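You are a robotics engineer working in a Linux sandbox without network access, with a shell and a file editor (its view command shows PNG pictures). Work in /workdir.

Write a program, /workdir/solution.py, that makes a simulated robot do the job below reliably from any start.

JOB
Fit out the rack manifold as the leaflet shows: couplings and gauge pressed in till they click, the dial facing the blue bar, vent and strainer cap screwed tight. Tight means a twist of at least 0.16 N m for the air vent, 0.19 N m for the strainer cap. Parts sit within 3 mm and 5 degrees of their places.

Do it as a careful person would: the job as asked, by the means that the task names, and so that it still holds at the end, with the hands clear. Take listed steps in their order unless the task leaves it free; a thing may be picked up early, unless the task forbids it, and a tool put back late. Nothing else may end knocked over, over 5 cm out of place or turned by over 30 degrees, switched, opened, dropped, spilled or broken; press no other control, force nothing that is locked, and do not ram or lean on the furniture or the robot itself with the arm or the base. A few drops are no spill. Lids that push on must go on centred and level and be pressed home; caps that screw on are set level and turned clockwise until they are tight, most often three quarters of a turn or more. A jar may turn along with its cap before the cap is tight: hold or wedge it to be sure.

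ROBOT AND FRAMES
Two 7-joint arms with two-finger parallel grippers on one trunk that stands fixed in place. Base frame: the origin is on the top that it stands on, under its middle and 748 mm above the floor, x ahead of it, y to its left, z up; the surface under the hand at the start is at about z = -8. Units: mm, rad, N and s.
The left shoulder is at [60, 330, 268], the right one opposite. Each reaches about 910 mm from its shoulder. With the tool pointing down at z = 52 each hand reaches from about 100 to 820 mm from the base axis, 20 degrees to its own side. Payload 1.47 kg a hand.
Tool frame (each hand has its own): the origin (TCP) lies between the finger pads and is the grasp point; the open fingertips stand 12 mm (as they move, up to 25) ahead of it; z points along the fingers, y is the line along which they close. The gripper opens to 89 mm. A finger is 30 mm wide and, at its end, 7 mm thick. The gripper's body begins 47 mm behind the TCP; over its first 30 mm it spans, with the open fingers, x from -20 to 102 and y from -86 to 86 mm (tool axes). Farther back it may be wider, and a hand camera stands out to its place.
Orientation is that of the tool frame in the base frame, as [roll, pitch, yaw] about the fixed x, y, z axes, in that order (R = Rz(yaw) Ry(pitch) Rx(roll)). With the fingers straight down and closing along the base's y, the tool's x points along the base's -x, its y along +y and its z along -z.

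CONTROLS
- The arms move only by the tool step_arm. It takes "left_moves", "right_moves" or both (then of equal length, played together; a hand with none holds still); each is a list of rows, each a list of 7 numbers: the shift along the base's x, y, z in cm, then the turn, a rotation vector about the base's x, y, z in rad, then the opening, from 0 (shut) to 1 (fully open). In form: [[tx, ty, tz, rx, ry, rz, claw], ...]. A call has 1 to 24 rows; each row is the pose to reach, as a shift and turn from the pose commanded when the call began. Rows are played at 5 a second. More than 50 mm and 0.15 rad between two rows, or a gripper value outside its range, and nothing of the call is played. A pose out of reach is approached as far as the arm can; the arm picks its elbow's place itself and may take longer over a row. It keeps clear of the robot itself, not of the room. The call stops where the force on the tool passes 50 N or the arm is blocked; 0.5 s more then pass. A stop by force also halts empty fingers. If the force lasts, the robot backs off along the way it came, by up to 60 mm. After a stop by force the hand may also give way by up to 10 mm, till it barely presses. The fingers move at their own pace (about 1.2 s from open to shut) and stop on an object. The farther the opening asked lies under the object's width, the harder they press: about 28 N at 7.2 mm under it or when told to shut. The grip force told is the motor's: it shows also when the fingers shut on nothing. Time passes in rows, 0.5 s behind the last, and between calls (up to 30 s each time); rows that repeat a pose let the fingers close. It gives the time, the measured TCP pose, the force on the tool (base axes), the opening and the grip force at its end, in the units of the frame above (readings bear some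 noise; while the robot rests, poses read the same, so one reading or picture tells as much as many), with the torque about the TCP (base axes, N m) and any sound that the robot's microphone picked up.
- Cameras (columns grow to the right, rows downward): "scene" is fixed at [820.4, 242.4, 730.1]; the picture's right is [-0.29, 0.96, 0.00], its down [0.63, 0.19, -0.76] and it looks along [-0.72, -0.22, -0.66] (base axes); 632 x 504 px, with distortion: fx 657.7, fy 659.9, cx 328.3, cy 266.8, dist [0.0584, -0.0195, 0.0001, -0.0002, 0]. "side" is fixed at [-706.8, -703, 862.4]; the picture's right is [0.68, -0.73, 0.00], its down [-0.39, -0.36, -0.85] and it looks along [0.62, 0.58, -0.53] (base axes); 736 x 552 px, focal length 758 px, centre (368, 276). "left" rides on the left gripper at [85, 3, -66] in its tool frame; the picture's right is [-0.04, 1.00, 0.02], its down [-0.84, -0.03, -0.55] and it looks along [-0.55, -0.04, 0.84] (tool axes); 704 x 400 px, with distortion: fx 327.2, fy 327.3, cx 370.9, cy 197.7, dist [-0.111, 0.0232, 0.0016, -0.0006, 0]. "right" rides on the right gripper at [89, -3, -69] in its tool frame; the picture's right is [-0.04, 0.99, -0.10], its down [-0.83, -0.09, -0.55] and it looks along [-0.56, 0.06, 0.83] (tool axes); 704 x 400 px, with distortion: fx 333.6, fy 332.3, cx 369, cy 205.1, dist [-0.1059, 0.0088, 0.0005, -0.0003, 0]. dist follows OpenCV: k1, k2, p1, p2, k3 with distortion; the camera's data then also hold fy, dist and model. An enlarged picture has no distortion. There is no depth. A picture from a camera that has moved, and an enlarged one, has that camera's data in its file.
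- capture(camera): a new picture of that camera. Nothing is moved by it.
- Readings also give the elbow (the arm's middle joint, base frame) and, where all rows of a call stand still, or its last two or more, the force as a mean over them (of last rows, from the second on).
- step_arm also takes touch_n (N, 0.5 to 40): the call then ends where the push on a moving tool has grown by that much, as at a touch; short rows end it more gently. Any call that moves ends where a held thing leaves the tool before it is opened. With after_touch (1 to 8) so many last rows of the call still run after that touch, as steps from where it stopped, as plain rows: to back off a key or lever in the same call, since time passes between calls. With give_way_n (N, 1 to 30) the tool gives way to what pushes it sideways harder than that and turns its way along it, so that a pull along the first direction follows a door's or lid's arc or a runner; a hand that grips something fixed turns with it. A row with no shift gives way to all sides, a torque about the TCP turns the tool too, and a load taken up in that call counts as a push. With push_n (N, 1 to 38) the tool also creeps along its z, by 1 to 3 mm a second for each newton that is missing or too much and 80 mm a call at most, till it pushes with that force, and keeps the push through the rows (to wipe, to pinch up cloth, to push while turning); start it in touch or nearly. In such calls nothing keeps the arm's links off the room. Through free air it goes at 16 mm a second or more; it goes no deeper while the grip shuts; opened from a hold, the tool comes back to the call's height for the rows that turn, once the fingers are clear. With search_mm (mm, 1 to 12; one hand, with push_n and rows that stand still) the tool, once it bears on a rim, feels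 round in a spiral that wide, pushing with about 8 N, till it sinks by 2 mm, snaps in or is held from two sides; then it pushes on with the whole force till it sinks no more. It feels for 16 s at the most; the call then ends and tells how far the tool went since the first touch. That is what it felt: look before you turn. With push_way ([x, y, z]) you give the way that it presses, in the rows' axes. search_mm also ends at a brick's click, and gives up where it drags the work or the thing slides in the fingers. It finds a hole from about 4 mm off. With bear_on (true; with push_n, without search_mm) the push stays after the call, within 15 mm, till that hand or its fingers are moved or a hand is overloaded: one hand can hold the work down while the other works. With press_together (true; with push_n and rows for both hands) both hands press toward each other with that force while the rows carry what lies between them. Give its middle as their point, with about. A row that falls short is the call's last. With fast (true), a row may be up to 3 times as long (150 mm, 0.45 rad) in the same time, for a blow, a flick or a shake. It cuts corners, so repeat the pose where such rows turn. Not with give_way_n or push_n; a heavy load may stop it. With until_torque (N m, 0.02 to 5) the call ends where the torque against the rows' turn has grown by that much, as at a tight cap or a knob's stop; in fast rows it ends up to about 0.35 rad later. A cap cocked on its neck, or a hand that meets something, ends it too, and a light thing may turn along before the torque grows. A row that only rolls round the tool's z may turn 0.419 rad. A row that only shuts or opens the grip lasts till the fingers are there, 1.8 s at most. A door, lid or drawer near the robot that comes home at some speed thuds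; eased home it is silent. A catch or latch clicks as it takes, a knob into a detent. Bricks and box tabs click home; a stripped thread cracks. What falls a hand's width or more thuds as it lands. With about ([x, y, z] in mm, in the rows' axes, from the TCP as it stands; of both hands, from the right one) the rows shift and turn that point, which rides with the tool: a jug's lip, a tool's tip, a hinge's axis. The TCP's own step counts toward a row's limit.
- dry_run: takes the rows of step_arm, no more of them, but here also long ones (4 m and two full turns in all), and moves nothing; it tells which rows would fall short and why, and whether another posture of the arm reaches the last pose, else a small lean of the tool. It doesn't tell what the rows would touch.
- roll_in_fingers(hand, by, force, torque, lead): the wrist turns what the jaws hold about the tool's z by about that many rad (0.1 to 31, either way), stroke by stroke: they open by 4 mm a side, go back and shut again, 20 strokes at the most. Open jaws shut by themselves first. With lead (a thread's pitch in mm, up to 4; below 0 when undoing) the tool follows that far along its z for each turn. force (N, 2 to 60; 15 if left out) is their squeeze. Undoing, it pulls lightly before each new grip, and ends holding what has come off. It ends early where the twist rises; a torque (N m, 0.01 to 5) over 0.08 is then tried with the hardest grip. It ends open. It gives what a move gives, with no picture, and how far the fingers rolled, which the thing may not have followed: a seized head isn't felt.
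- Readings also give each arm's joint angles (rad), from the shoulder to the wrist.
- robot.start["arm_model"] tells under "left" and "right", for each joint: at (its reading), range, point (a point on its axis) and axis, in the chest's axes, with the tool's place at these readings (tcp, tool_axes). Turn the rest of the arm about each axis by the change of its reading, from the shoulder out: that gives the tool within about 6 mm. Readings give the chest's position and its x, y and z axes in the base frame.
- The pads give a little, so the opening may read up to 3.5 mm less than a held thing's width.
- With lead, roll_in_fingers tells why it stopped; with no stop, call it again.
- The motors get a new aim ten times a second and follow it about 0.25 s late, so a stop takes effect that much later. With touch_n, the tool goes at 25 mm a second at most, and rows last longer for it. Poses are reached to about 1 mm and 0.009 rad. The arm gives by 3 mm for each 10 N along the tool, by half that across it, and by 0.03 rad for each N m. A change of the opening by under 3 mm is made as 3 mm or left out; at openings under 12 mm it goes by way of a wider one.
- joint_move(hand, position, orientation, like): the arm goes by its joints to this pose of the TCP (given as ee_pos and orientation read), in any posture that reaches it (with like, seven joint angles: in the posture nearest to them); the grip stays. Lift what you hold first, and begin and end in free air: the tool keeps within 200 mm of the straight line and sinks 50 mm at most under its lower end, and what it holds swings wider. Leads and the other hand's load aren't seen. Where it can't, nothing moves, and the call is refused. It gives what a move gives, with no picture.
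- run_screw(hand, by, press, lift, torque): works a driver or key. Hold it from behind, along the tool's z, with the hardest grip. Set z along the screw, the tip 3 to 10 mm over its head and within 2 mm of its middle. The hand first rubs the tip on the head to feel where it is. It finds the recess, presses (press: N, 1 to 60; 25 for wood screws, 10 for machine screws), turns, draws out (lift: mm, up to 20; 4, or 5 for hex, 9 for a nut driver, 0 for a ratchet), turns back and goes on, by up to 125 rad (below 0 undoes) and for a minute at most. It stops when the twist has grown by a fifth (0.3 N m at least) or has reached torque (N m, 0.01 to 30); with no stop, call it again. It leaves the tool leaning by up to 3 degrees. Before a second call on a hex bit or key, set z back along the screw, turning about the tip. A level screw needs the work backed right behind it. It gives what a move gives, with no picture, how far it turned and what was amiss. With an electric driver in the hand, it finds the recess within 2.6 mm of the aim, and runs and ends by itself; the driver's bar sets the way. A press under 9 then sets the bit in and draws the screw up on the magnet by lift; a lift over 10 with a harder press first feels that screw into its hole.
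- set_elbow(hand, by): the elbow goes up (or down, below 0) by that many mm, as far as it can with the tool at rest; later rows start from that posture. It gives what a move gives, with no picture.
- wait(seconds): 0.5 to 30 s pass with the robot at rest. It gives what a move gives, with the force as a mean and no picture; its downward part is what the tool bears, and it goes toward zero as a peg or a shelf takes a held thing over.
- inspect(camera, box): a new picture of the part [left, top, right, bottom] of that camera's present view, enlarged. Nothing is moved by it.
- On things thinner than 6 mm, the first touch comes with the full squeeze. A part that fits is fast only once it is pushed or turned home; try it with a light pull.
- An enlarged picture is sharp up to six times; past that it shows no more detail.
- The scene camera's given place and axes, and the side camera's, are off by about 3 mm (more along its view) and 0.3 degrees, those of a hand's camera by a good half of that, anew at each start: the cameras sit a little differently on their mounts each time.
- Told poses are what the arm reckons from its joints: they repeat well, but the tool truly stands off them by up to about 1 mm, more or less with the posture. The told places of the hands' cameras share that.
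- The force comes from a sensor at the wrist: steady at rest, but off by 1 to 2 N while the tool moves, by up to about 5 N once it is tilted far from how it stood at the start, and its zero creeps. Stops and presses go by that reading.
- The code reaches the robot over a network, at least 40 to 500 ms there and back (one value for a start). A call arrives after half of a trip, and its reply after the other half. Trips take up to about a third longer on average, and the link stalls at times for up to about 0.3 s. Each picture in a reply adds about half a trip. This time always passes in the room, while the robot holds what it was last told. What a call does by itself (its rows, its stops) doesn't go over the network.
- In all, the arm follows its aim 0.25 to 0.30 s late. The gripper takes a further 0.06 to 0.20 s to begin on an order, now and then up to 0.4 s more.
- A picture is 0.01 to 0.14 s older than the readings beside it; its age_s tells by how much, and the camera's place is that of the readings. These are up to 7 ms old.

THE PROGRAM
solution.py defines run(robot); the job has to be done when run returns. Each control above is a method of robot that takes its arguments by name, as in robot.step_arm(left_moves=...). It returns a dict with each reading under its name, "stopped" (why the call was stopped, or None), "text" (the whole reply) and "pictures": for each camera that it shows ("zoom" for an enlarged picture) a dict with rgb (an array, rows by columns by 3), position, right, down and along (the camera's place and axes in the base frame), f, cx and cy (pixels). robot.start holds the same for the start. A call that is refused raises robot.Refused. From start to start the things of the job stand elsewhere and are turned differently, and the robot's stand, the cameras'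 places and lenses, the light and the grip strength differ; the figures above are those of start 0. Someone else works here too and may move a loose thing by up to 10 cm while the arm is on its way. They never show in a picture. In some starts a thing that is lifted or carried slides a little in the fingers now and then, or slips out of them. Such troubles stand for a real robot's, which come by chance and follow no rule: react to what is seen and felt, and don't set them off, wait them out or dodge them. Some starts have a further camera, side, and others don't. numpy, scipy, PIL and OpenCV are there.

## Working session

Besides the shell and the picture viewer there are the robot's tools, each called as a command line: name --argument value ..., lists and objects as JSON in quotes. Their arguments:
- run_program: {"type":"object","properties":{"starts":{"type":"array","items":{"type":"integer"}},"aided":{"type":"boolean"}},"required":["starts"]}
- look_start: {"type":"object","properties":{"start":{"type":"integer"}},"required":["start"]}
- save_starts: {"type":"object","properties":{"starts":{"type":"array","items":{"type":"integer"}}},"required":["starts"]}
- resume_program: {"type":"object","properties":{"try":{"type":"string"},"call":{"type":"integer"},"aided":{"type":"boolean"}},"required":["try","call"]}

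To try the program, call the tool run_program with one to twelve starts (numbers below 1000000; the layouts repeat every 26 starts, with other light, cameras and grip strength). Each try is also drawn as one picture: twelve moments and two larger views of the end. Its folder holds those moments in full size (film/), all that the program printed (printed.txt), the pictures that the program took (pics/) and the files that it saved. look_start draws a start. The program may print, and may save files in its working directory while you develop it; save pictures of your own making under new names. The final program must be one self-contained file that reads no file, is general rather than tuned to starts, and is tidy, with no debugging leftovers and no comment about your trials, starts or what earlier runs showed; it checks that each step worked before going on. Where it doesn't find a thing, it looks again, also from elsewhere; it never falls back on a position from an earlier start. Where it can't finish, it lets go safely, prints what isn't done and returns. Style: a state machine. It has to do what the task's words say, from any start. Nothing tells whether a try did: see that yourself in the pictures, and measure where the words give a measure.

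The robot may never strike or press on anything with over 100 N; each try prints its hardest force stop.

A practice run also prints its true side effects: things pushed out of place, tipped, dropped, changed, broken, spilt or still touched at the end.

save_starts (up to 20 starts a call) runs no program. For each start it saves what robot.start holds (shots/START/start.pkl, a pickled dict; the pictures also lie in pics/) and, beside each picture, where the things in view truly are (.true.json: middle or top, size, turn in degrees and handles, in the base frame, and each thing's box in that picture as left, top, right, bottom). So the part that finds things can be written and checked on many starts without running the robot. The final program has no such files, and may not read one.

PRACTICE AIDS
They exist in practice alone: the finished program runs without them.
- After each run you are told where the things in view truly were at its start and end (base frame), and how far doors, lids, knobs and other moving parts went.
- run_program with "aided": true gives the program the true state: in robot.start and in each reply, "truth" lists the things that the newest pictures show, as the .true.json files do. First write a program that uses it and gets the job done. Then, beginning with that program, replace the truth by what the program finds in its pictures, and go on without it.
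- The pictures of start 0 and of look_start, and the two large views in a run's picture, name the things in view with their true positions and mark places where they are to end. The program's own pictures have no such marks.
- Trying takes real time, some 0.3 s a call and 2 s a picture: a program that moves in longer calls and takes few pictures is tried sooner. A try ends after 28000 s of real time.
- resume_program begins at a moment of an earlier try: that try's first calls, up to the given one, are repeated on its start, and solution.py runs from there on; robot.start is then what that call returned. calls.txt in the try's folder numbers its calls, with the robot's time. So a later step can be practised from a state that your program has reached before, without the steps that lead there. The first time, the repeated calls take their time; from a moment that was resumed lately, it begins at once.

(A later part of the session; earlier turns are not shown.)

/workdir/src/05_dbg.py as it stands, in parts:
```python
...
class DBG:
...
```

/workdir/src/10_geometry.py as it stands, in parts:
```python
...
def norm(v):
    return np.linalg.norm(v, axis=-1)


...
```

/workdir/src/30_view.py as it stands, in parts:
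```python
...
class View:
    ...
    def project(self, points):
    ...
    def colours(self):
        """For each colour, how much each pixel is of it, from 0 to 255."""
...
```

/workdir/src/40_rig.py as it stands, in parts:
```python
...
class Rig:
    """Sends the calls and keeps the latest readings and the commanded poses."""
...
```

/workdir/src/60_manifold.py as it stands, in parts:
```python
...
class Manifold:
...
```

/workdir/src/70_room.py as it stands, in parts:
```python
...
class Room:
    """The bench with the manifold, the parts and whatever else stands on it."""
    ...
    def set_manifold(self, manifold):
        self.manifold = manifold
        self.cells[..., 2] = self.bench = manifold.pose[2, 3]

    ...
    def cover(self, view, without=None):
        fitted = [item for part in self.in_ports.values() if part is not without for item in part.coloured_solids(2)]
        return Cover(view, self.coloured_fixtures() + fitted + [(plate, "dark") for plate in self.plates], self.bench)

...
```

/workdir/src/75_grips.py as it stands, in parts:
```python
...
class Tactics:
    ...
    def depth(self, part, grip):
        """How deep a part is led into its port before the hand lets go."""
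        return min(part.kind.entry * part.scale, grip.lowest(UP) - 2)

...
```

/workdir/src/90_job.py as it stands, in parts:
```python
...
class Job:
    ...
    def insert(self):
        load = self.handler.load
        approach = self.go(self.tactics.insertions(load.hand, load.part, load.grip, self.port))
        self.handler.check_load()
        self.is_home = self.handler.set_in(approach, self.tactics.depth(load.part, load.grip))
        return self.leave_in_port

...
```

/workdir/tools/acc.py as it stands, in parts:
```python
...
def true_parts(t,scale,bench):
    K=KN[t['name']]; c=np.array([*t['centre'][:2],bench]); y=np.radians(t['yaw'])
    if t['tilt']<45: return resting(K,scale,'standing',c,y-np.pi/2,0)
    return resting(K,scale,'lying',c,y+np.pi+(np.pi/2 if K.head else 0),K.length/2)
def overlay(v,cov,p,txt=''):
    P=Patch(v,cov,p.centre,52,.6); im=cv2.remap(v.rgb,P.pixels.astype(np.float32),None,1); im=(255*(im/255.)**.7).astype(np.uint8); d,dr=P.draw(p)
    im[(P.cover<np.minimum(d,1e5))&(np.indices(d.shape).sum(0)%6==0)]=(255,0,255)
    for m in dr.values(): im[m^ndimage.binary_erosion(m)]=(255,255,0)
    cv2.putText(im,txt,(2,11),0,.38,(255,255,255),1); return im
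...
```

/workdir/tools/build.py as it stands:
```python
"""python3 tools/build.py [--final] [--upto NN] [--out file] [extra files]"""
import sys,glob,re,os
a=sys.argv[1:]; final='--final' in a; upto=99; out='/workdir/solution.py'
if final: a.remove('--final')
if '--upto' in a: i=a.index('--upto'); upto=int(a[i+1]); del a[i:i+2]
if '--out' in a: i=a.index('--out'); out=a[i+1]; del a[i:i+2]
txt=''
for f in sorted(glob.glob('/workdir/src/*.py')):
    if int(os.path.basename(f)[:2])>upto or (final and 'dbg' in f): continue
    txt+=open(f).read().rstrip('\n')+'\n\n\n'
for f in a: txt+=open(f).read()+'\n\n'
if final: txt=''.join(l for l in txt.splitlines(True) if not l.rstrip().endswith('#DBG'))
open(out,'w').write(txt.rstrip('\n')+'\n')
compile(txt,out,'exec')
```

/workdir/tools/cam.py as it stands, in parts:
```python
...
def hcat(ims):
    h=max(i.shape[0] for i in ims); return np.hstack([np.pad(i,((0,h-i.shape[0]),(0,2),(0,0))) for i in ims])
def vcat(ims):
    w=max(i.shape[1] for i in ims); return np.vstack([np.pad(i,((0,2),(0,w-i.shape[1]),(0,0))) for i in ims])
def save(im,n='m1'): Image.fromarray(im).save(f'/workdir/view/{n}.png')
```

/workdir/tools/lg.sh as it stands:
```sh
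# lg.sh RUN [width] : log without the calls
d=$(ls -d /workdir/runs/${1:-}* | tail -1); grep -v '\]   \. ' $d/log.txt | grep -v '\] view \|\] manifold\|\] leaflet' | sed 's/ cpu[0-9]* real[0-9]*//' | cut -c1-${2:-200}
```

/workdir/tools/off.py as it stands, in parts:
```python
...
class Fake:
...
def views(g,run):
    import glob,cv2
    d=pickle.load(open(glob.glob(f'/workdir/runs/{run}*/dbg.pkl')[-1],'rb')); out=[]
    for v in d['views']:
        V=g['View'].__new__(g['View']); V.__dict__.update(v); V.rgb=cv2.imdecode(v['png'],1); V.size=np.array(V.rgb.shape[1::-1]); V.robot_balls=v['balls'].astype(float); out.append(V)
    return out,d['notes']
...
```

run_program --starts '[1,24,17]' --aided true

```text
start 1: the program ran to its end; ended at 170 s after 73 calls; force stops 0; side effects: none; picture: runs/033_start1/film.png
truly, at the start (base frame, mm): mesh strainer middle [248.0, -501.0, 15.0], turned -40.0 degrees; blue port coupling middle [149.0, -299.0, 2.0], turned 89.0 degrees; blue port coupling middle [397.0, -302.0, 2.0], turned -132.0 degrees; blue port coupling middle [400.0, -367.0, 2.0], turned 173.0 degrees; red port coupling middle [425.0, -152.0, 2.0], turned 101.0 degrees; red port coupling middle [314.0, -147.0, 2.0], turned -95.0 degrees; red port coupling middle [199.0, 97.0, 2.0], turned -6.0 degrees; strainer cap middle [178.0, -546.0, 3.0], turned -36.0 degrees; air vent middle [432.0, -569.0, 4.0], turned -6.0 degrees; push-in gauge middle [119.0, -449.0, 1.0], turned 126.0 degrees; manifold leaflet middle [564.0, -286.0, 114.0], turned -99.0 degrees; thread tape roll middle [630.0, 26.0, -1.0], turned 108.0 degrees
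truly, at the end (base frame, mm): mesh strainer middle [248.0, -501.0, 15.0], turned -40.0 degrees; blue port coupling middle [119.0, -111.0, 2.0], turned -67.0 degrees; blue port coupling middle [397.0, -302.0, 2.0], turned -132.0 degrees; blue port coupling middle [400.0, -367.0, 2.0], turned 173.0 degrees; red port coupling middle [425.0, -152.0, 2.0], turned 101.0 degrees; red port coupling middle [314.0, -147.0, 2.0], turned -95.0 degrees; red port coupling middle [199.0, 97.0, 2.0], turned -6.0 degrees; strainer cap middle [178.0, -546.0, 3.0], turned -36.0 degrees; air vent middle [432.0, -569.0, 4.0], turned -6.0 degrees; push-in gauge middle [119.0, -449.0, 1.0], turned 126.0 degrees
Not done: red 1 (not reached)
Not done: red 2 (not reached)
Not done: red 3 (not reached)
Not done: blue 1 (not reached)
Not done: blue 2 (not reached)
Not done: blue 3 (not reached)
Not done: strainer (not reached)
Not done: cap (not reached)
Not done: vent (not reached)
Not done: gauge (not reached)

start 24: the program ran to its end; ended at 143 s after 64 calls; force stops 0; side effects: none; picture: runs/033_start24/film.png
truly, at the start (base frame, mm): mesh strainer middle [368.0, -75.0, 18.0], turned 142.0 degrees; blue port coupling middle [218.0, -28.0, 5.0], turned 8.0 degrees; blue port coupling middle [159.0, -106.0, 5.0], turned -59.0 degrees; blue port coupling middle [26.0, 124.0, 5.0], turned -86.0 degrees; red port coupling middle [322.0, -331.0, 5.0], turned 82.0 degrees; red port coupling middle [180.0, 168.0, 5.0], turned 131.0 degrees; red port coupling middle [78.0, -108.0, 5.0], turned 12.0 degrees; strainer cap middle [280.0, 60.0, 6.0], turned -101.0 degrees; air vent middle [523.0, -279.0, 7.0], turned -62.0 degrees; push-in gauge middle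 [186.0, -213.0, 4.0], turned 115.0 degrees; manifold leaflet middle [557.0, 7.0, 123.0], turned -54.0 degrees
truly, at the end (base frame, mm): mesh strainer middle [368.0, -75.0, 18.0], turned 142.0 degrees; blue port coupling middle [360.0, 3.0, 4.0], turned 91.0 degrees; blue port coupling middle [159.0, -106.0, 5.0], turned -59.0 degrees; blue port coupling middle [26.0, 124.0, 5.0], turned -86.0 degrees; red port coupling middle [322.0, -331.0, 5.0], turned 82.0 degrees; red port coupling middle [180.0, 168.0, 5.0], turned 131.0 degrees; red port coupling middle [78.0, -108.0, 5.0], turned 12.0 degrees; strainer cap middle [280.0, 60.0, 6.0], turned -101.0 degrees; air vent middle [523.0, -279.0, 7.0], turned -62.0 degrees; push-in gauge middle [186.0, -213.0, 4.0], turned 115.0 degrees
Not done: red 1 (not reached)
Not done: red 2 (not reached)
Not done: red 3 (not reached)
Not done: blue 1 (not reached)
Not done: blue 2 (not reached)
Not done: blue 3 (not reached)
Not done: strainer (not reached)
Not done: cap (not reached)
Not done: vent (not reached)
Not done: gauge (not reached)

start 17: the program ran to its end; ended at 147 s after 68 calls; force stops 0; side effects: none; picture: runs/033_start17/film.png
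truly, at the start (base frame, mm): mesh strainer middle [155.0, -577.0, 16.0], turned -96.0 degrees; blue port coupling middle [360.0, -281.0, 2.0], turned -111.0 degrees; blue port coupling middle [425.0, 135.0, 2.0], turned 152.0 degrees; blue port coupling middle [220.0, -128.0, 2.0], turned -156.0 degrees; red port coupling middle [377.0, -190.0, 2.0], turned -53.0 degrees; red port coupling middle [192.0, -1.0, 2.0], turned 46.0 degrees; red port coupling middle [431.0, -61.0, 2.0], turned 158.0 degrees; strainer cap middle [167.0, -354.0, 3.0], turned -16.0 degrees; air vent middle [72.0, -469.0, 4.0], turned -114.0 degrees; push-in gauge middle [388.0, -446.0, 1.0], turned -23.0 degrees; thread tape roll middle [618.0, 24.0, -1.0], turned -102.0 degrees; parts carton middle [607.0, 182.0, 34.0], turned -107.0 degrees; manifold leaflet middle [590.0, -336.0, 120.0], turned -97.0 degrees
truly, at the end (base frame, mm): mesh strainer middle [155.0, -577.0, 16.0], turned -96.0 degrees; blue port coupling middle [360.0, -281.0, 2.0], turned -111.0 degrees; blue port coupling middle [425.0, 135.0, 2.0], turned 152.0 degrees; blue port coupling middle [220.0, -128.0, 2.0], turned -156.0 degrees; red port coupling middle [377.0, -190.0, 2.0], turned -53.0 degrees; red port coupling middle [192.0, -1.0, 2.0], turned 46.0 degrees; red port coupling middle [431.0, -61.0, 2.0], turned 158.0 degrees; strainer cap middle [502.0, 19.0, 3.0], turned -61.0 degrees; air vent middle [72.0, -469.0, 4.0], turned -114.0 degrees; push-in gauge middle [388.0, -446.0, 1.0], turned -23.0 degrees
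Not done: red 1 (not reached)
Not done: red 2 (not reached)
Not done: red 3 (not reached)
Not done: blue 1 (not reached)
Not done: blue 2 (not reached)
Not done: blue 3 (not reached)
Not done: strainer (not reached)
Not done: cap (not reached)
Not done: vent (not reached)
Not done: gauge (not reached)
```

```bash
cd /workdir && for s in 1 24 17; do d=runs/033_start$s; grep -v '\]   \. ' $d/log.txt | grep -v '\] view \|\] manifold\|\] leaflet\|ODD' | sed 's/ cpu[0-9]* real[0-9]*//' | cut -c1-220; done; grep -i "reach\|short" runs/033_start*/log.txt | cut -c1-400
```

```text
[0 0s] STATE survey None
[43 83s] STATE choose None
[43 83s] PLAN 0 left 8.2 [[-0.52, 0.02, -0.85, 18.23], [-0.34, -0.92, 0.18, -6.0], [-0.78, 0.38, 0.49, -1.11]] 39.39 [ 6.79 25.56 64.81]
[43 83s] STATE pick blue 1
[52 125s] TRUE blue coupling true-model [1.9 2.2 0.7]  tilt 90 yaw 89.0 model yaw 0 foot/top [-10.3  11.7]
[56 135s] TAKE miss [-0.79 -0.22 -0.96] width 22.1 22.39
[57 137s] STATE put_down blue 1
[57 137s] refused [ 1.47  0.21 -0.2   1.72 -1.26  0.46 -1.16] joint_move was refused: it found no way there; nothing moved
[68 160s] TRUE blue coupling true-model [-21.  -11.    0.7]  tilt 90 yaw -67.0 model yaw 180 foot/top [-15.3  16.7]
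[68 160s] STATE find blue 1
[68 160s] STATE choose blue 1
[68 160s] STATE finish blue 1
[0 0s] STATE survey None
[44 74s] STATE choose None
[44 74s] PLAN 0 right 6.13 [[0.16, -0.05, -0.99, 13.7], [-0.91, -0.39, -0.13, 0.96], [-0.38, 0.92, -0.1, 31.51]] 75.37 [-6.02  3.99 69.63]
[44 74s] STATE pick blue 1
[47 105s] TRUE blue coupling true-model [-0.6  0.3  0.8]  tilt 90 yaw 8.0 model yaw 0 foot/top [-11.2  11.8]
[51 114s] TAKE miss [-0.73 -0.22 -0.81] width 60.1 58.37
[52 115s] STATE put_down blue 1
[60 131s] TRUE blue coupling true-model [-0.6  0.1 -0.2]  tilt 90 yaw 91.0 model yaw 0 foot/top [-14.2  14.8]
[60 131s] STATE choose blue 1
[60 131s] STATE finish blue 1
[0 0s] STATE survey None
[32 53s] posture off [-0.56  0.02  0.38 -0.02  0.22  0.12 -0.12] [-1.62 -0.36 -0.27  1.69  0.57  1.15 -0.27]
[43 73s] STATE choose None
[43 73s] PLAN 0 left 3.77 [[0.93, 0.2, -0.29, 12.18], [0.19, -0.98, -0.06, 2.15], [-0.3, 0.0, -0.95, 35.14]] 62.23 [10.5   2.17 69.17]
[43 73s] STATE pick cap
[51 111s] TRUE strainer cap true-model [2.8 0.8 0.3]  tilt 0 yaw -16.0 model yaw 0 foot/top [0.2 0.3]
[55 120s] TAKE miss [-0.26 -0.42 -0.43] width 45.1 45.23
[56 121s] STATE put_down cap
[65 139s] TRUE strainer cap true-model [1.  0.3 0.3]  tilt 0 yaw -61.0 model yaw 0 foot/top [0.2 0.3]
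[65 139s] STATE choose cap
[65 139s] STATE finish cap
```

```bash
cd /workdir && cat > exp/e23.py <<'E'
DBG.skip=('red 2','red 3','blue 1','blue 2','blue 3')
E
python3 tools/build.py exp/e23.py
```

```text
(no output)
```

run_program --starts '[160,165]' --aided true

```text
start 160: the program ran to its end; ended at 896 s after 411 calls; force stops 0; side effects: none; picture: runs/034_start160/film.png
truly, at the start (base frame, mm): mesh strainer middle [191.0, -48.0, 15.0], turned -98.0 degrees; blue port coupling middle [171.0, 164.0, 2.0], turned -173.0 degrees; blue port coupling middle [416.0, -10.0, 2.0], turned 157.0 degrees; blue port coupling middle [97.0, -111.0, 2.0], turned 36.0 degrees; red port coupling middle [422.0, -141.0, 2.0], turned 160.0 degrees; red port coupling middle [503.0, 142.0, 2.0], turned 99.0 degrees; red port coupling middle [137.0, -245.0, 2.0], turned 163.0 degrees; strainer cap middle [174.0, -588.0, 3.0], turned -108.0 degrees; air vent middle [63.0, -226.0, 4.0], turned -133.0 degrees; push-in gauge middle [323.0, -465.0, 30.0], turned 102.0 degrees; manifold leaflet middle [575.0, -264.0, 127.0], turned -101.0 degrees; thread tape roll middle [624.0, 102.0, -2.0], turned -148.0 degrees
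truly, at the end (base frame, mm): mesh strainer middle [238.0, -273.0, 64.0], turned -105.0 degrees; blue port coupling middle [171.0, 164.0, 2.0], turned -173.0 degrees; blue port coupling middle [416.0, -10.0, 2.0], turned 157.0 degrees; blue port coupling middle [97.0, -111.0, 2.0], turned 36.0 degrees; red port coupling middle [422.0, -141.0, 2.0], turned 160.0 degrees; red port coupling middle [321.0, -107.0, 69.0], turned 41.0 degrees; red port coupling middle [137.0, -245.0, 2.0], turned 163.0 degrees; strainer cap middle [238.0, -274.0, 82.0], turned 53.0 degrees; air vent middle [229.0, -344.0, 71.0], turned 54.0 degrees; push-in gauge middle [296.0, -319.0, 81.0], turned -96.0 degrees

start 165: the program ran to its end; ended at 651 s after 294 calls; force stops 0; side effects: none; picture: runs/034_start165/film.png
truly, at the start (base frame, mm): mesh strainer middle [163.0, -198.0, 22.0], turned -145.0 degrees; blue port coupling middle [102.0, -131.0, 9.0], turned -117.0 degrees; blue port coupling middle [410.0, 142.0, 9.0], turned 157.0 degrees; blue port coupling middle [391.0, -223.0, 9.0], turned 154.0 degrees; red port coupling middle [390.0, -2.0, 9.0], turned -146.0 degrees; red port coupling middle [219.0, -650.0, 9.0], turned 100.0 degrees; red port coupling middle [364.0, -382.0, 9.0], turned -28.0 degrees; strainer cap middle [324.0, -31.0, 10.0], turned 16.0 degrees; air vent middle [133.0, -570.0, 11.0], turned -155.0 degrees; push-in gauge middle [315.0, -667.0, 8.0], turned 63.0 degrees; manifold leaflet middle [581.0, -284.0, 139.0], turned -86.0 degrees; thread tape roll middle [636.0, 96.0, 6.0], turned -97.0 degrees; parts carton middle [594.0, 235.0, 39.0], turned -84.0 degrees
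truly, at the end (base frame, mm): mesh strainer middle [244.0, -326.0, 71.0], turned -50.0 degrees; blue port coupling middle [102.0, -131.0, 9.0], turned -117.0 degrees; blue port coupling middle [410.0, 142.0, 9.0], turned 157.0 degrees; blue port coupling middle [391.0, -223.0, 9.0], turned 154.0 degrees; red port coupling middle [297.0, -149.0, 77.0], turned 26.0 degrees; red port coupling middle [219.0, -650.0, 9.0], turned 100.0 degrees; red port coupling middle [364.0, -382.0, 9.0], turned -28.0 degrees; strainer cap middle [245.0, -327.0, 89.0], turned 71.0 degrees; air vent middle [249.0, -398.0, 78.0], turned 163.0 degrees; push-in gauge middle [309.0, -361.0, 88.0], turned -87.0 degrees
```

```bash
cd /workdir && bash tools/lg.sh 034_start160 170 | sed 's/  */ /g'
```

```text
[0 0s] STATE survey None
[46 82s] STATE choose None
[46 82s] PLAN red coupling [503.05 141.69 1.14] lying left red 1 cost 2.13 z [-0.94 0. -0.34] x [-0.34 0. 0.94] open 39.74
[46 82s] STATE pick red 1
[53 127s] TRUE red coupling true-model [0.5 0.4 0.9] tilt 90 yaw 99.0 model yaw 0 foot/top [-11.1 11.9]
[57 136s] BENCH error 0.25
[59 139s] TAKE miss [-0.04 -0.06 0.17] width 22.8 22.74
[60 141s] STATE insert red 1
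[62 144s] HELD slip -0.2 match 0.76 red coupling true-model [ 0.1 0.2 -1. ] [-1. 0.1 0.1] tilt 0 yaw 39.0 model yaw 38 foot/top [-0.9 -1.1]
[65 149s] HELD slip -0.3 match 0.81 red coupling true-model [ 0.4 -0.3 -0.8] [-0.8 -0.5 0.1] tilt 0 yaw 39.0 model yaw 38 foot/top [-0.7 -0.9]
[66 153s] SET red coupling depth 6.68 short 5.28 [-0.33 -0.31 5.26]
[67 154s] SINK 4.96 [-0.5 -0.6 4.4] [-0.13 -0.01]
[68 155s] SINK 4.76 [ 0.5 -0.5 4.6] [-0.23 -0.01]
[69 157s] SINK 2.96 [ 0.8 -2.5 4.5] [-0.03 -0.11]
[70 158s] SINK 2.16 [-0.1 -1.4 6.6] [-0.03 -0.01]
[71 159s] SINK 1.66 [ 0.7 -1.6 8.6] [-0.03 0.19]
[72 160s] SINK 0.76 [-0.2 0.3 12.2] [0.07 0.09]
[72 160s] ENTERED 0 0 0.76
[73 162s] PUSH 14 94.6 [ 0.3 -0.2 12.9] False
[74 163s] PUSH 18 93.8 [ 0. -1.4 14.7] False
[75 164s] PUSH 22 90.2 [ 1.3 -2.6 13.1] True
[78 169s] PULL 11.0
[80 172s] STATE leave_in_port red 1
[84 178s] TRUE red coupling true-model [ 0.4 -0. -5.3] tilt 1 yaw 41.0 model yaw 39 foot/top [-5.2 -5.4]
[84 178s] STATE fasten red 1
[84 178s] STATE step_done red 1
[85 178s] TRUE red coupling true-model [ 0.4 -0. 0.9] tilt 1 yaw 41.0 model yaw 39 foot/top [1.1 0.8]
[85 178s] STATE choose red 1
[85 178s] PLAN strainer [191.21 -47.86 14.39] standing left strainer cost 1.56 z [ 0. 0. -1.] x [-0.92 0.38 0. ] open 26.39
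[85 178s] STATE pick strainer
[88 184s] TRUE strainer true-model [-0.2 -1.2 0.6] tilt 0 yaw -98.0 model yaw 0 foot/top [ 0.2 -0. ]
[92 192s] TAKE miss [ 0.01 -0. -0.8 ] width 9.1 9.39
[93 194s] STATE insert strainer
[95 196s] HELD slip 1.5 match 0.55 strainer true-model [ 0. -0.5 0.7] [-0.2 -0.4 -0.7] tilt 1 yaw -105.0 model yaw -7 foot/top [0.3 0.1]
[98 200s] HELD slip 1.4 match 0.79 strainer true-model [ 0.7 -0.6 0.2] [-1. -0.2 -0.2] tilt 1 yaw -105.0 model yaw -7 foot/top [-0.2 0.6]
[99 203s] SET strainer depth 35.47 short 35.79 [ 0.11 -0.23 35.76]
[100 205s] SINK 31.36 [ 0.7 -2.1 0.2] [-0.09 1.17]
[102 211s] SINK 0.86 [ 0.3 -0.6 6. ] [-0.19 1.17]
[102 211s] ENTERED 0 0 0.86
[103 213s] STATE leave_in_port strainer
[107 217s] TRUE strainer true-model [0.7 0.4 0.4] tilt 0 yaw -105.0 model yaw -7 foot/top [-0. 0.8]
[107 217s] STATE fasten strainer
[107 217s] STATE step_done strainer
[108 217s] TRUE strainer true-model [0.7 0.4 0.4] tilt 0 yaw -105.0 model yaw -7 foot/top [-0. 0.8]
[108 217s] STATE choose strainer
[108 217s] PLAN strainer cap [ 174.17 -588.91 2.13] standing right cap cost 3.0 z [-0.2 0. -0.98] x [ 0.98 0. -0.2 ] open 60.19
[108 217s] STATE pick cap
[112 228s] posture off [ 0.44 -0. -0.43 -0. -0.01 0. 0.02] [-1.39 -0.03 0.09 1.39 -0.05 1.73 -0.56]
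[116 234s] TRUE strainer cap true-model [ 0.1 -0.1 0.9] tilt 0 yaw -108.0 model yaw 0 foot/top [0.2 0.5]
[120 242s] TAKE miss [ 0.34 -0.44 0. ] width 42.2 43.19
[121 244s] STATE insert cap
[123 246s] HELD slip 0.2 match 0.98 strainer cap true-model [0.7 0.3 0.5] [ 0.6 -0.2 -0.7] tilt 0 yaw -92.0 model yaw 15 foot/top [0.9 0.2]
[126 251s] HELD slip -0.2 match 0.96 strainer cap true-model [ 0.2 -0. 0.1] [ 0.1 0.1 -0.2] tilt 0 yaw -92.0 model yaw 15 foot/top [0.5 0.8]
[127 254s] SET strainer cap depth 1.56 short 1.85 [ 0.55 -0.46 1.8 ]
[129 261s] SINK 1.6 [1.1 0.6 4.2] [ 0.25 -0.66]
[130 262s] SINK 1.6 [-0.6 -0.1 7.3] [ 0.25 -0.56]
[130 262s] ENTERED 4 True 1.6
[131 264s] STATE leave_in_port cap
[135 268s] TRUE strainer cap true-model [ 0.7 -0.6 1.7] tilt 0 yaw -91.0 model yaw 16 foot/top [2.1 2.4]
[135 268s] STATE fasten cap
[135 268s] STATE screw cap
[147 297s] STROKE 1.95 1.95 [ 0.4 -0.7 3.8] 0.03
[151 312s] STROKE 3.95 5.9 [ 0.7 -4.9 -0.2] 0.04
[155 324s] STROKE 3.97 9.87 [ 0.7 -4.3 -0.1] 0.03
[159 338s] STROKE 3.97 13.84 [ 0.3 -3.9 -0.1] 0.04
[163 350s] STROKE 3.96 17.8 [ 0.4 -3.7 0. ] 0.03
[167 365s] STROKE 3.97 21.77 [ 1.2 -4.4 -0.1] 0.04
[171 374s] STROKE 0.69 22.46 [ 0.6 0.1 -0.1] -0.18
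[172 376s] TIGHTEN 0.08 0.25
[173 377s] TIGHTEN 0.13 0.24
[174 379s] TIGHTEN 0.2 0.32
[174 379s] SCREWED 22.65
[176 382s] STATE step_done cap
[177 382s] TRUE strainer cap true-model [ 0.7 -0.6 0.1] tilt 0 yaw 53.0 model yaw 16 foot/top [ 0.4 -0.3]
[177 382s] STATE choose cap
[177 382s] PLAN air vent [ 66.53 -226.67 3.43] lying left vent cost 3.27 z [-0.56 -0.13 -0.82] x [ 0.8 0.18 -0.57] open 44.12
[177 382s] STATE pick vent
[179 387s] refused [ 0.27 0.43 0.94 2.23 -1.62 -0.42 1.04] joint_move was refused: it found no way there; nothing moved
[181 394s] SETBACK Setback the left arm fell short of its pose
[181 394s] STATE recover vent
[182 395s] STATE choose vent
[182 395s] PLAN air vent [ 66.53 -226.67 3.43] lying left vent cost 3.6 z [-0.69 0.15 -0.71] x [ 0.69 -0.15 -0.71] open 44.12
[182 395s] STATE pick vent
[185 400s] TRUE air vent true-model [-3.5 0.7 0.6] tilt 90 yaw -133.0 model yaw 0 foot/top [-13.4 13.6]
[189 409s] BENCH error -1.01
[191 413s] TAKE miss [ 0.91 -0.54 0.37] width 27.0 27.12
[192 415s] STATE insert vent
[196 421s] HELD slip 1.3 match 0.82 air vent true-model [-1.2 -3.6 -2.7] [0. 2.8 3.8] tilt 14 yaw 25.0 model yaw 38 foot/top [-5.6 0.2]
[199 426s] HELD slip 3.4 match 0.81 air vent true-model [-0.9 -3.4 -2. ] [-0.2 2.7 3.1] tilt 14 yaw 25.0 model yaw 38 foot/top [-5. 0.9]
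[200 428s] SET air vent depth 4.69 short 9.1 [0.24 0.14 8.98]
[202 439s] SINK 2.28 [0. 0.1 0.9] [-1.46 6.64]
[203 441s] SINK -2.02 [0. 0.1 0.8] [-1.46 8.04]
[204 442s] SINK -6.52 [-0.1 0.1 0.8] [-2.06 9.14]
[204 442s] SETBACK Setback the air vent has slipped
[204 442s] STATE recover vent
[206 446s] STATE find vent
[211 452s] STATE choose vent
[211 452s] ODD 33 [-1.97 -3.19]
[211 452s] ODD 27 [-0.01 -2.77]
[211 452s] ODD 20 [-2.55 -4.94]
[211 452s] ODD 40 [-0.24 -3.26]
[211 452s] ODD 12 [-3.66 -6.14]
[211 452s] ODD 25.0 [-10.01 -11.71]
[211 452s] ODD 33 [ 0.68 -1.48]
[211 452s] ODD 27 [ 0.49 -1.47]
[211 452s] ODD 20 [-0.41 -2.59]
[211 452s] ODD 40 [ 0.66 -1.26]
[211 452s] ODD 12 [-2.15 -5.2 ]
[211 452s] ODD 25.0 [-8.35 -9.55]
[211 452s] PLAN air vent [ 168.96 -309.73 3.43] lying left None cost 11.0 z [-0.96 -0.12 -0.25] x [-0.24 -0.12 0.96] open 44.12
[211 452s] STATE pick vent
[215 466s] TRUE air vent true-model [ 2.4 -1.2 0.6] tilt 90 yaw 85.0 model yaw 0 foot/top [-18.4 18.6]
[219 475s] TAKE miss [ 0.84 0.37 -0.35] width 27.4 27.12
[220 477s] STATE put_down vent
[229 496s] TRUE air vent true-model [ 2.3 -1.3 -0.4] tilt 90 yaw 50.0 model yaw 0 foot/top [-16.4 16.6]
[229 496s] STATE choose vent
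[229 496s] PLAN air vent [457.68 116.3 3.43] lying right vent cost 1.79 z [-0.82 0. -0.57] x [ 0.57 0. -0.82] open 44.12
[229 496s] STATE pick vent
[238 517s] TRUE air vent true-model [ 0.9 0.1 -0.4] tilt 90 yaw 50.0 model yaw 0 foot/top [-16.4 16.6]
[242 526s] BENCH error 0.4
[244 529s] TAKE miss [ 0.32 -0.94 -0.23] width 26.2 27.12
[245 532s] STATE insert vent
[247 536s] HELD slip -1.0 match 0.72 air vent true-model [-0.5 -0. 0.8] [-1. 0.1 -0.1] tilt 1 yaw -111.0 model yaw -7 foot/top [0.9 1.8]
[250 541s] HELD slip -1.3 match 0.70 air vent true-model [-0.2 0. 1.4] [-1.3 0. -0.7] tilt 1 yaw -111.0 model yaw -7 foot/top [1.5 1.4]
[251 544s] SET air vent depth 4.69 short 1.95 [ 1.12 -0.44 1.84]
[253 551s] SINK 1.84 [-0.5 0.4 5. ] [1.22 0.06]
[253 551s] ENTERED 4 True 1.84
[254 552s] STATE leave_in_port vent
[258 557s] TRUE air vent true-model [ 0.3 -0.2 2.7] tilt 0 yaw -110.0 model yaw -5 foot/top [2.8 2.7]
[258 557s] STATE fasten vent
[258 557s] STATE screw vent
[270 587s] STROKE 2.15 2.15 [ 1. -3.4 2.2] 0.03
[274 600s] STROKE 4.11 6.26 [-1.1 -1.4 -0.1] 0.0
[278 614s] STROKE 4.11 10.38 [ 0.3 -5. 0.1] 0.03
[282 627s] STROKE 4.11 14.49 [-0.3 -2.8 0. ] 0.01
[286 641s] STROKE 4.1 18.58 [ 0.6 -4.2 0.1] 0.02
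[290 654s] STROKE 4.1 22.69 [-0.9 -5. -0.1] -0.01
[294 669s] STROKE 4.11 26.8 [ 0.6 -6. 0.3] 0.02
[298 678s] STROKE 1.58 28.37 [ 0.8 -1.4 -0.1] -0.15
[299 680s] TIGHTEN 0.08 0.16
[300 682s] TIGHTEN 0.16 0.22
[301 684s] TIGHTEN 0.2 0.22
[302 685s] TIGHTEN 0.23 0.25
[302 685s] SCREWED 28.61
[304 688s] STATE step_done vent
[305 688s] TRUE air vent true-model [ 0.3 -0.2 0.9] tilt 0 yaw 54.0 model yaw -5 foot/top [1. 0.8]
[305 688s] STATE choose vent
[305 688s] PLAN gauge [ 323.17 -463.65 29.67] standing right gauge cost 2.25 z [ 0. 0.2 -0.98] x [-0. -0.98 -0.2 ] open 38.8
[305 688s] STATE pick gauge
[313 703s] TRUE gauge true-model [ 6. -9.2 0.3] tilt 0 yaw 102.0 model yaw 39 foot/top [0.2 0.4]
[313 703s] SETBACK Setback the gauge has moved
[313 703s] STATE recover gauge
[314 706s] STATE choose gauge
[314 706s] PLAN gauge [ 317. -455.84 29.67] standing right gauge cost 1.71 z [ 0. 0.2 -0.98] x [-0. -0.98 -0.2 ] open 38.8
[314 706s] STATE pick gauge
[316 708s] TRUE gauge true-model [ 0.3 -8.1 0.3] tilt 0 yaw 102.0 model yaw 28 foot/top [0.2 0.4]
[320 717s] TAKE miss [ 0.49 0.09 -0.39] width 21.7 21.8
[321 719s] STATE insert gauge
[323 721s] HELD slip 4.5 match 0.89 gauge true-model [ 7.6 -0.6 0.4] [ 7.3 -0.3 -1.9] tilt 1 yaw 173.0 model yaw 83 foot/top [0.3 0.5]
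[323 721s] SETBACK Setback the gauge sits 5 mm off in the fingers
[323 721s] STATE recover gauge
[323 721s] STATE put_down gauge
[331 739s] TRUE gauge true-model [-8.2 -1.1 0.3] tilt 0 yaw 0.0 model yaw -78 foot/top [0.2 0.4]
[331 739s] STATE choose gauge
[331 739s] PLAN gauge [460.15 121.07 29.67] standing left gauge cost 1.07 z [ 0. 0. -1.] x [0. 1. 0.] open 38.8
[331 739s] STATE pick gauge
[340 759s] TRUE gauge true-model [ 6. -0.1 0.3] tilt 0 yaw 0.0 model yaw -101 foot/top [0.2 0.4]
[340 759s] SETBACK Setback the gauge has moved
[340 759s] STATE recover gauge
[341 762s] STATE choose gauge
[341 762s] PLAN gauge [446.04 120.11 29.67] standing left gauge cost 0.58 z [ 0. 0. -1.] x [0. 1. 0.] open 38.8
[341 762s] STATE pick gauge
[343 764s] TRUE gauge true-model [6.1 2.9 0.3] tilt 0 yaw 0.0 model yaw -73 foot/top [0.2 0.4]
[343 764s] SETBACK Setback the gauge has moved
[343 764s] STATE recover gauge
[344 766s] STATE choose gauge
[344 766s] PLAN gauge [445.89 117.08 29.67] standing left gauge cost 0.59 z [ 0. 0. -1.] x [0. 1. 0.] open 38.8
[344 766s] STATE pick gauge
[346 768s] TRUE gauge true-model [ 5.2 -0.6 0.3] tilt 0 yaw 0.0 model yaw -105 foot/top [0.2 0.4]
[346 768s] SETBACK Setback the gauge has moved
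[346 768s] STATE recover gauge
[347 770s] STATE choose gauge
[347 770s] PLAN gauge [446.83 120.63 29.67] standing left gauge cost 1.56 z [-0. -0.48 -0.88] x [ 0. 0.88 -0.48] open 38.8
[347 770s] STATE pick gauge
[349 772s] TRUE gauge true-model [ 3.1 -1.3 0.3] tilt 0 yaw 0.0 model yaw -107 foot/top [0.2 0.4]
[353 782s] TAKE miss [-0.15 -0.58 0.74] width 22.0 21.8
[354 783s] STATE insert gauge
[356 786s] HELD slip -0.5 match 0.89 gauge true-model [2.5 2. 1.2] [ 2.2 -0. -2.6] tilt 1 yaw 38.0 model yaw -52 foot/top [1.1 1.3]
[359 791s] HELD slip -1.2 match 0.88 gauge true-model [2.7 1.3 1.6] [ 1.8 0.6 -2.8] tilt 1 yaw 38.0 model yaw -52 foot/top [0.5 1.7]
[360 794s] SET gauge depth 11.89 short 12.75 [ 0.15 -0.47 12.6 ]
[361 796s] SINK 12.6 [ 0.1 -0.8 5.8] [ 0.25 -0.07]
[361 796s] ENTERED 0 0 12.6
[363 803s] SINK 0.3 [-0.1 -0.5 5.9] [-2.35 -1.77]
[363 803s] ENTERED 4 True 0.3
[364 805s] STATE leave_in_port gauge
[368 809s] TRUE gauge true-model [ 0.2 -0.5 2.1] tilt 0 yaw 38.0 model yaw -52 foot/top [2. 1.2]
[368 809s] STATE fasten gauge
[368 809s] STATE face_dial gauge
[375 825s] DIAL marks 1 0.16
[375 825s] TRUE gauge true-model [ 0.2 -0.5 2.1] tilt 0 yaw 38.0 model yaw -52 foot/top [2. 1.2]
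[375 825s] DIAL off 2.35
[392 862s] DIAL marks 1 0.09
[392 862s] TRUE gauge true-model [ 0.2 -0.5 2.1] tilt 0 yaw -97.0 model yaw 173 foot/top [2. 1.2]
[392 862s] DIAL off 0.01
[392 862s] STATE press gauge
[397 875s] PRESS gauge high 1.19
[398 877s] PUSH 10.0 145.9 [ 0.5 -0.2 8.8] False
[399 878s] PUSH 14.0 145.9 [ 0.1 -0.7 13.9] False
[400 880s] PUSH 18.0 145.8 [-0.2 0.4 18.6] False
[401 881s] PUSH 22.0 145.7 [-0.3 -0.1 21.2] False
[402 883s] PUSH 26.0 144.8 [ 0.8 -0.3 24.7] True
[404 887s] PRESSED 0.96
[405 888s] STATE step_done gauge
[406 888s] TRUE gauge true-model [ 1.2 -0.5 1.2] tilt 0 yaw -96.0 model yaw 173 foot/top [2.1 1.3]
[406 888s] STATE choose gauge
[406 888s] STATE finish gauge
```

```bash
cd /workdir && bash tools/lg.sh 034_start165 150 | sed 's/  */ /g' | grep -v "STATE\|STROKE\|PLAN\|BENCH\|TAKE" | cut -c1-130; cat tools/acc.py
```

```text
[52 125s] TRUE red coupling true-model [-1.6 -1. -0.8] tilt 90 yaw -146.0 model yaw 0 foot/top [-12.8 10.2]
[63 145s] HELD slip -0.7 match 0.74 red coupling true-model [-0.7 -0.1 -2.2] [-1.5 0.2 1.8] tilt 0 yaw 25.0 model yaw 26 foot/top 
[66 150s] HELD slip -0.7 match 0.74 red coupling true-model [-0.7 -0.2 -2.3] [-1.5 0.1 1.8] tilt 0 yaw 25.0 model yaw 26 foot/top 
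[67 153s] SET red coupling depth 6.67 short 6.03 [-0.19 0.39 5.94]
[68 155s] SINK 5.54 [-0.5 -0.6 4.5] [-0.29 0.19]
[69 156s] SINK 5.24 [0.4 0.6 5.9] [-0.59 0.29]
[70 157s] SINK 4.84 [ 0.2 -0.2 8.1] [-0.69 0.39]
[71 159s] SINK 4.54 [-0.1 -1.2 9.1] [-0.59 0.49]
[72 160s] SINK 2.04 [ 0.9 -3.2 6.8] [-0.59 0.49]
[73 161s] SINK 1.34 [ 0.7 -1.1 11.4] [-0.69 0.29]
[74 163s] SINK 1.34 [-0.8 0.2 11.9] [-1.09 0.19]
[75 164s] SINK 1.04 [-0.3 0.6 15.6] [-1.09 0.29]
[75 164s] ENTERED 0 0 1.04
[76 165s] PUSH 14 103.3 [-0.3 0.7 15.6] False
[77 167s] PUSH 18 103.1 [ 0.8 -0.4 16.6] False
[78 168s] PUSH 22 102.7 [ 0.2 -0.5 20. ] False
[79 170s] PUSH 25 102.3 [ 0.2 -1.9 23.3] False
[80 171s] PUSH 26 101.9 [ 0.3 -1.2 25.4] False
[83 176s] PULL 11.6
[89 185s] TRUE red coupling true-model [-1.1 0.3 -6. ] tilt 1 yaw 26.0 model yaw 26 foot/top [-5.9 -6.1]
[90 185s] TRUE red coupling true-model [-1.1 0.3 0.3] tilt 1 yaw 26.0 model yaw 26 foot/top [0.4 0.2]
[93 190s] TRUE strainer true-model [ 0.2 1.4 -1.1] tilt 0 yaw -145.0 model yaw 0 foot/top [-1.5 -0.7]
[101 205s] HELD slip 3.6 match 0.68 strainer true-model [-2.1 0.4 -1.7] [0.3 2.1 1.7] tilt 1 yaw -51.0 model yaw 93 foot/top [-2.1
[104 209s] HELD slip 2.4 match 0.71 strainer true-model [-2. -0.3 -1.7] [0.9 1.8 1.7] tilt 1 yaw -51.0 model yaw 93 foot/top [-1.1
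[105 212s] SET strainer depth 35.44 short 35.16 [ 0.67 -0.01 35.12]
[106 214s] SINK 30.22 [ 0.7 -0.2 0.2] [0.27 1.49]
[108 220s] SINK 0.42 [ 0.5 -0.3 5.7] [0.67 1.19]
[108 220s] ENTERED 0 0 0.42
[113 227s] TRUE strainer true-model [-1.1 1.6 -1.3] tilt 0 yaw -50.0 model yaw 93 foot/top [-0.7 -0.9]
[114 227s] TRUE strainer true-model [-1.1 1.6 -1.3] tilt 0 yaw -50.0 model yaw 93 foot/top [-0.7 -0.9]
[117 233s] TRUE strainer cap true-model [ 0.1 0.7 -0.8] tilt 0 yaw 16.0 model yaw 0 foot/top [-1.5 -1.2]
[125 248s] HELD slip 0.4 match 0.93 strainer cap true-model [-2. 0.3 -1.8] [0.4 2. 1.8] tilt 0 yaw 86.0 model yaw 71 foot/top [-1.
[128 253s] HELD slip -0.6 match 0.96 strainer cap true-model [-1.1 0. -1.6] [0.4 1. 1.6] tilt 0 yaw 86.0 model yaw 71 foot/top [-1
[129 256s] SET strainer cap depth 1.56 short 0.78 [0.87 0.39 0.76]
[131 274s] SINK 0.46 [1.1 0.7 5.4] [0.77 0.29]
[131 274s] ENTERED 4 False 0.46
[133 283s] SINK 0.36 [ 0.8 -1.7 6.1] [ 0.67 -0.01]
[133 283s] ENTERED 7 True 0.36
[138 289s] TRUE strainer cap true-model [-0.1 0.6 -0.9] tilt 0 yaw 84.0 model yaw 68 foot/top [-0.6 -0.3]
[161 361s] TIGHTEN 0.08 0.18
[162 363s] TIGHTEN 0.16 0.22
[163 365s] TIGHTEN 0.24 0.3
[163 365s] SCREWED 19.11
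[166 368s] TRUE strainer cap true-model [-0.1 0.6 -1.6] tilt 0 yaw 71.0 model yaw 68 foot/top [-1.2 -1.9]
[174 384s] TRUE air vent true-model [ 0.1 -0.3 -1.1] tilt 90 yaw -155.0 model yaw 0 foot/top [-15.1 12.9]
[181 398s] refused [-1.06 0.08 0.16 2.46 1.55 0.5 -0.27] joint_move was refused: it found no way there; nothing moved
[185 408s] HELD slip 0.3 match 0.86 air vent true-model [ 0.4 -0.2 -0.7] [ 0.7 -0.4 0. ] tilt 0 yaw -89.0 model yaw -87 foot/top [
[188 414s] HELD slip 0.1 match 0.86 air vent true-model [-0.1 0.1 -0.6] [0.5 0.1 0.3] tilt 0 yaw -89.0 model yaw -87 foot/top [-0.
[189 417s] SET air vent depth 4.69 short 4.05 [-0.08 0.3 4.06]
[191 436s] SINK -0.54 [-0.7 -0.2 7.8] [-0.08 0.4 ]
[191 436s] ENTERED 4 False -0.54
[193 443s] SINK -0.64 [0.3 0.2 4.6] [0.32 0.5 ]
[193 443s] ENTERED 7 True -0.64
[198 449s] TRUE air vent true-model [ 0. 0.4 -0.9] tilt 0 yaw -91.0 model yaw -85 foot/top [-0.9 -1. ]
[227 531s] TIGHTEN 0.08 0.19
[228 533s] TIGHTEN 0.15 0.2
[229 535s] TIGHTEN 0.2 0.23
[230 536s] TIGHTEN 0.23 0.24
[231 538s] TIGHTEN 0.26 0.26
[231 538s] SCREWED 20.71
[234 541s] TRUE air vent true-model [ 0. 0.4 -0.7] tilt 0 yaw 163.0 model yaw -85 foot/top [-0.7 -0.8]
[238 549s] TRUE gauge true-model [-0.9 -0.1 -1.4] tilt 90 yaw 63.0 model yaw 0 foot/top [-12.4 9.6]
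[247 568s] HELD slip 0.5 match 0.94 gauge true-model [-0.1 0.1 -1.3] [ 1.2 -0. 0.6] tilt 0 yaw -132.0 model yaw -42 foot/top [-1.5
[250 572s] HELD slip 0.4 match 0.96 gauge true-model [-0.1 -0.5 -0.9] [1. 0.4 0. ] tilt 0 yaw -132.0 model yaw -42 foot/top [-1.1 
[251 578s] SET gauge depth 11.88 short 1.08 [0.04 0.32 0.93]
[252 579s] SINK 0.83 [0.5 1.1 4.3] [-0.06 0.02]
[253 580s] SINK 0.83 [-0.1 0.2 4.7] [0.04 0.02]
[253 580s] ENTERED 0 0 0.83
[258 587s] TRUE gauge true-model [-0.6 -0. 0.5] tilt 0 yaw -132.0 model yaw -42 foot/top [ 0.3 -0.4]
[260 589s] DIAL marks 1 0.0
[260 589s] TRUE gauge true-model [-0.6 -0. 0.5] tilt 0 yaw -132.0 model yaw -42 foot/top [ 0.3 -0.4]
[263 595s] DIAL marks -1 0.07
[263 595s] TRUE gauge true-model [-0.6 -0. 0.5] tilt 0 yaw -132.0 model yaw -42 foot/top [ 0.3 -0.4]
[263 595s] DIAL off -0.78
[275 617s] DIAL marks 1 0.07
[275 617s] TRUE gauge true-model [-0.6 -0. 0.5] tilt 0 yaw -87.0 model yaw -177 foot/top [ 0.3 -0.4]
[278 622s] DIAL marks -1 0.0
[278 622s] TRUE gauge true-model [-0.6 -0. 0.5] tilt 0 yaw -87.0 model yaw -177 foot/top [ 0.3 -0.4]
[278 622s] DIAL off -0.0
[283 635s] PRESS gauge high 0.04
[284 636s] PUSH 10.0 153.5 [0.2 0.3 9.2] False
[285 638s] PUSH 14.0 153.4 [ 0. -0.1 12.9] False
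[286 640s] PUSH 18.0 153.3 [ 0. -0.2 17.8] False
[287 641s] PUSH 22.0 152.5 [ 2.7 -1.5 18.7] True
[289 644s] PRESSED -0.05
[291 646s] TRUE gauge true-model [-0.6 1. -0.5] tilt 0 yaw -87.0 model yaw -177 foot/top [ 0.4 -0.4]
"""fit accuracy from true poses in all views"""
import sys; sys.path.insert(0,'/workdir/tools')
from rooms import *
KN={v:[k for k in KINDS if k.name==n][0] for n,v in NAME.items()}
def true_parts(t,scale,bench):
    K=KN[t['name']]; c=np.array([*t['centre'][:2],bench]); y=np.radians(t['yaw'])
    if t['tilt']<45: return resting(K,scale,'standing',c,y-np.pi/2,0)
    return resting(K,scale,'lying',c,y+np.pi+(np.pi/2 if K.head else 0),K.length/2)
def overlay(v,cov,p,txt=''):
    P=Patch(v,cov,p.centre,52,.6); im=cv2.remap(v.rgb,P.pixels.astype(np.float32),None,1); im=(255*(im/255.)**.7).astype(np.uint8); d,dr=P.draw(p)
    im[(P.cover<np.minimum(d,1e5))&(np.indices(d.shape).sum(0)%6==0)]=(255,0,255)
    for m in dr.values(): im[m^ndimage.binary_erosion(m)]=(255,255,0)
    cv2.putText(im,txt,(2,11),0,.38,(255,255,255),1); return im
if __name__=='__main__':
    E={}; bad=[]
    for st in range(130,145):
        vs,no=views(g,'0*_start%d'%st); r=[n for n in no if n['tag']=='room'][0]; M=Manifold(*r['numbers']); T=truths(vs)
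        for v in vs: v.pose=v.told@r['corr'][v.camera]; v.bench_tones=r['tones'][v.camera]
        M,corr=adjust(M,vs,{}); room=Room(Rig(Fake(st%26))); room.set_manifold(M); retone(vs,M)
        for v in vs:
            if v.camera not in HANDS or v.eye[2]>340: continue
            cov=room.cover(v)
            for t in T:
                if t['name'] not in KN or (sys.argv[1:] and not any(a in t['name'] for a in sys.argv[1:])): continue
                p=true_parts(t,M.scale,room.bench)
                if not v.shows(p.centre,30): continue
                iv=patch_for(v,cov,p,1.2).judge(p)[0]
                if iv<.9: continue
                f=confirm_part(v,cov,p.placed(slide_on_bench(p,np.array([2,-2,.1*(p.rest=='lying')]))),room.fixtures()); el=np.degrees(np.arcsin(unit(v.eye-p.centre)[2]))
                if el<45: continue
                if not f: bad.append((9,overlay(v,cov,p,'%d/%d none %s'%(st,v.n,np.round(patch_for(v,cov,p,1.2).judge(p)[1:],2))))); continue
                q=f; d=q.centre-p.centre; ax=p.pose[:3,2] if p.rest=='lying' else unit((v.eye-p.centre)*[1,1,0])
                E.setdefault((p.kind.name,p.rest),[]).append([d@ax,d@np.cross(UP,ax),d@unit((v.eye-p.centre)*[1,1,0]),np.degrees(turn_between(p.pose,q.pose)[2])])
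                bad.append((norm(d),overlay(v,cov,q,'%d/%d %.1f el%d'%(st,v.n,norm(d),el))))
    for k,e in E.items(): print(k,len(e),'along,across,toward eye,yaw: mean',np.median(e,0),'sd',1.48*np.median(np.abs(e-np.median(e,0)),0))
    bad.sort(key=lambda b:-b[0]); ims=[b[1] for b in bad[:27]]; save(vcat([hcat(ims[i:i+9]) for i in range(0,len(ims),9)]))
```

```bash
cd /workdir/tools && rm -f ../view/* && cat > ctx.py <<'E'
from acc import *
def context(run):
    vs,no=views(g,run); r=[n for n in no if n['tag']=='room'][0]; M=Manifold(*r['numbers']); st=int(run.split('start')[1])
    room=Room(Rig(Fake(st%26))); room.set_manifold(M)
    for v in vs: v.pose=v.told@r['corr'][v.camera]; v.bench_tones=r['tones'][v.camera]
    return vs,no,room
def crop(v,c,reach=50,size=200,img=None):
    p=v.project(c); r=reach*v.focal[0]/v.depth(c); k=size/2/r; A=np.array([[k,0,size/2-p[0]*k],[0,k,size/2-p[1]*k]]); im=cv2.warpAffine(v.rgb if img is None else img,A,(size,size),flags=cv2.INTER_CUBIC)
    return im if im.ndim==3 else np.dstack([im]*3)
E
cat > /tmp/v.py <<'E'
import sys; sys.path.insert(0,'/workdir/tools')
from ctx import *
rows=[]
for run,n,name in (('034_start160',185,'air vent'),('034_start160',215,'air vent'),('034_start160',316,'push-in gauge'),('034_start160',343,'push-in gauge'),('033_start1',52,'blue port coupling'),('033_start17',51,'strainer cap')):
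    vs,no,room=context(run+'/..'*0); 
    if run=='033_start1':
        import glob; d='/workdir/runs/033_start1'; vs,no,room=context('033_start1'[:-1]+'1') if 0 else (vs,no,room)
    c=[v for v in vs if v.n==n]
    if not c: continue
    v=c[0]; t=min([t for t in v.truth if t['name']==name],key=lambda t:norm(t['centre']-v.eye)); p=true_parts(t,room.manifold.scale,room.bench); cov=room.cover(v)
    rows.append(vcat([crop(v,p.centre),overlay(v,cov,p),crop(v,p.centre,img=np.dstack([v.colours['brass'],v.colours['grey'],v.colours['blue']]))]))
save(hcat(rows))
E
sed -i "s#glob.glob(f'/workdir/runs/{run}\*/dbg.pkl')\[-1\]#sorted(glob.glob(f'/workdir/runs/{run}/dbg.pkl') or glob.glob(f'/workdir/runs/{run}*/dbg.pkl'))[-1]#" off.py; python3 /tmp/v.py
```

```text
(no output)
```

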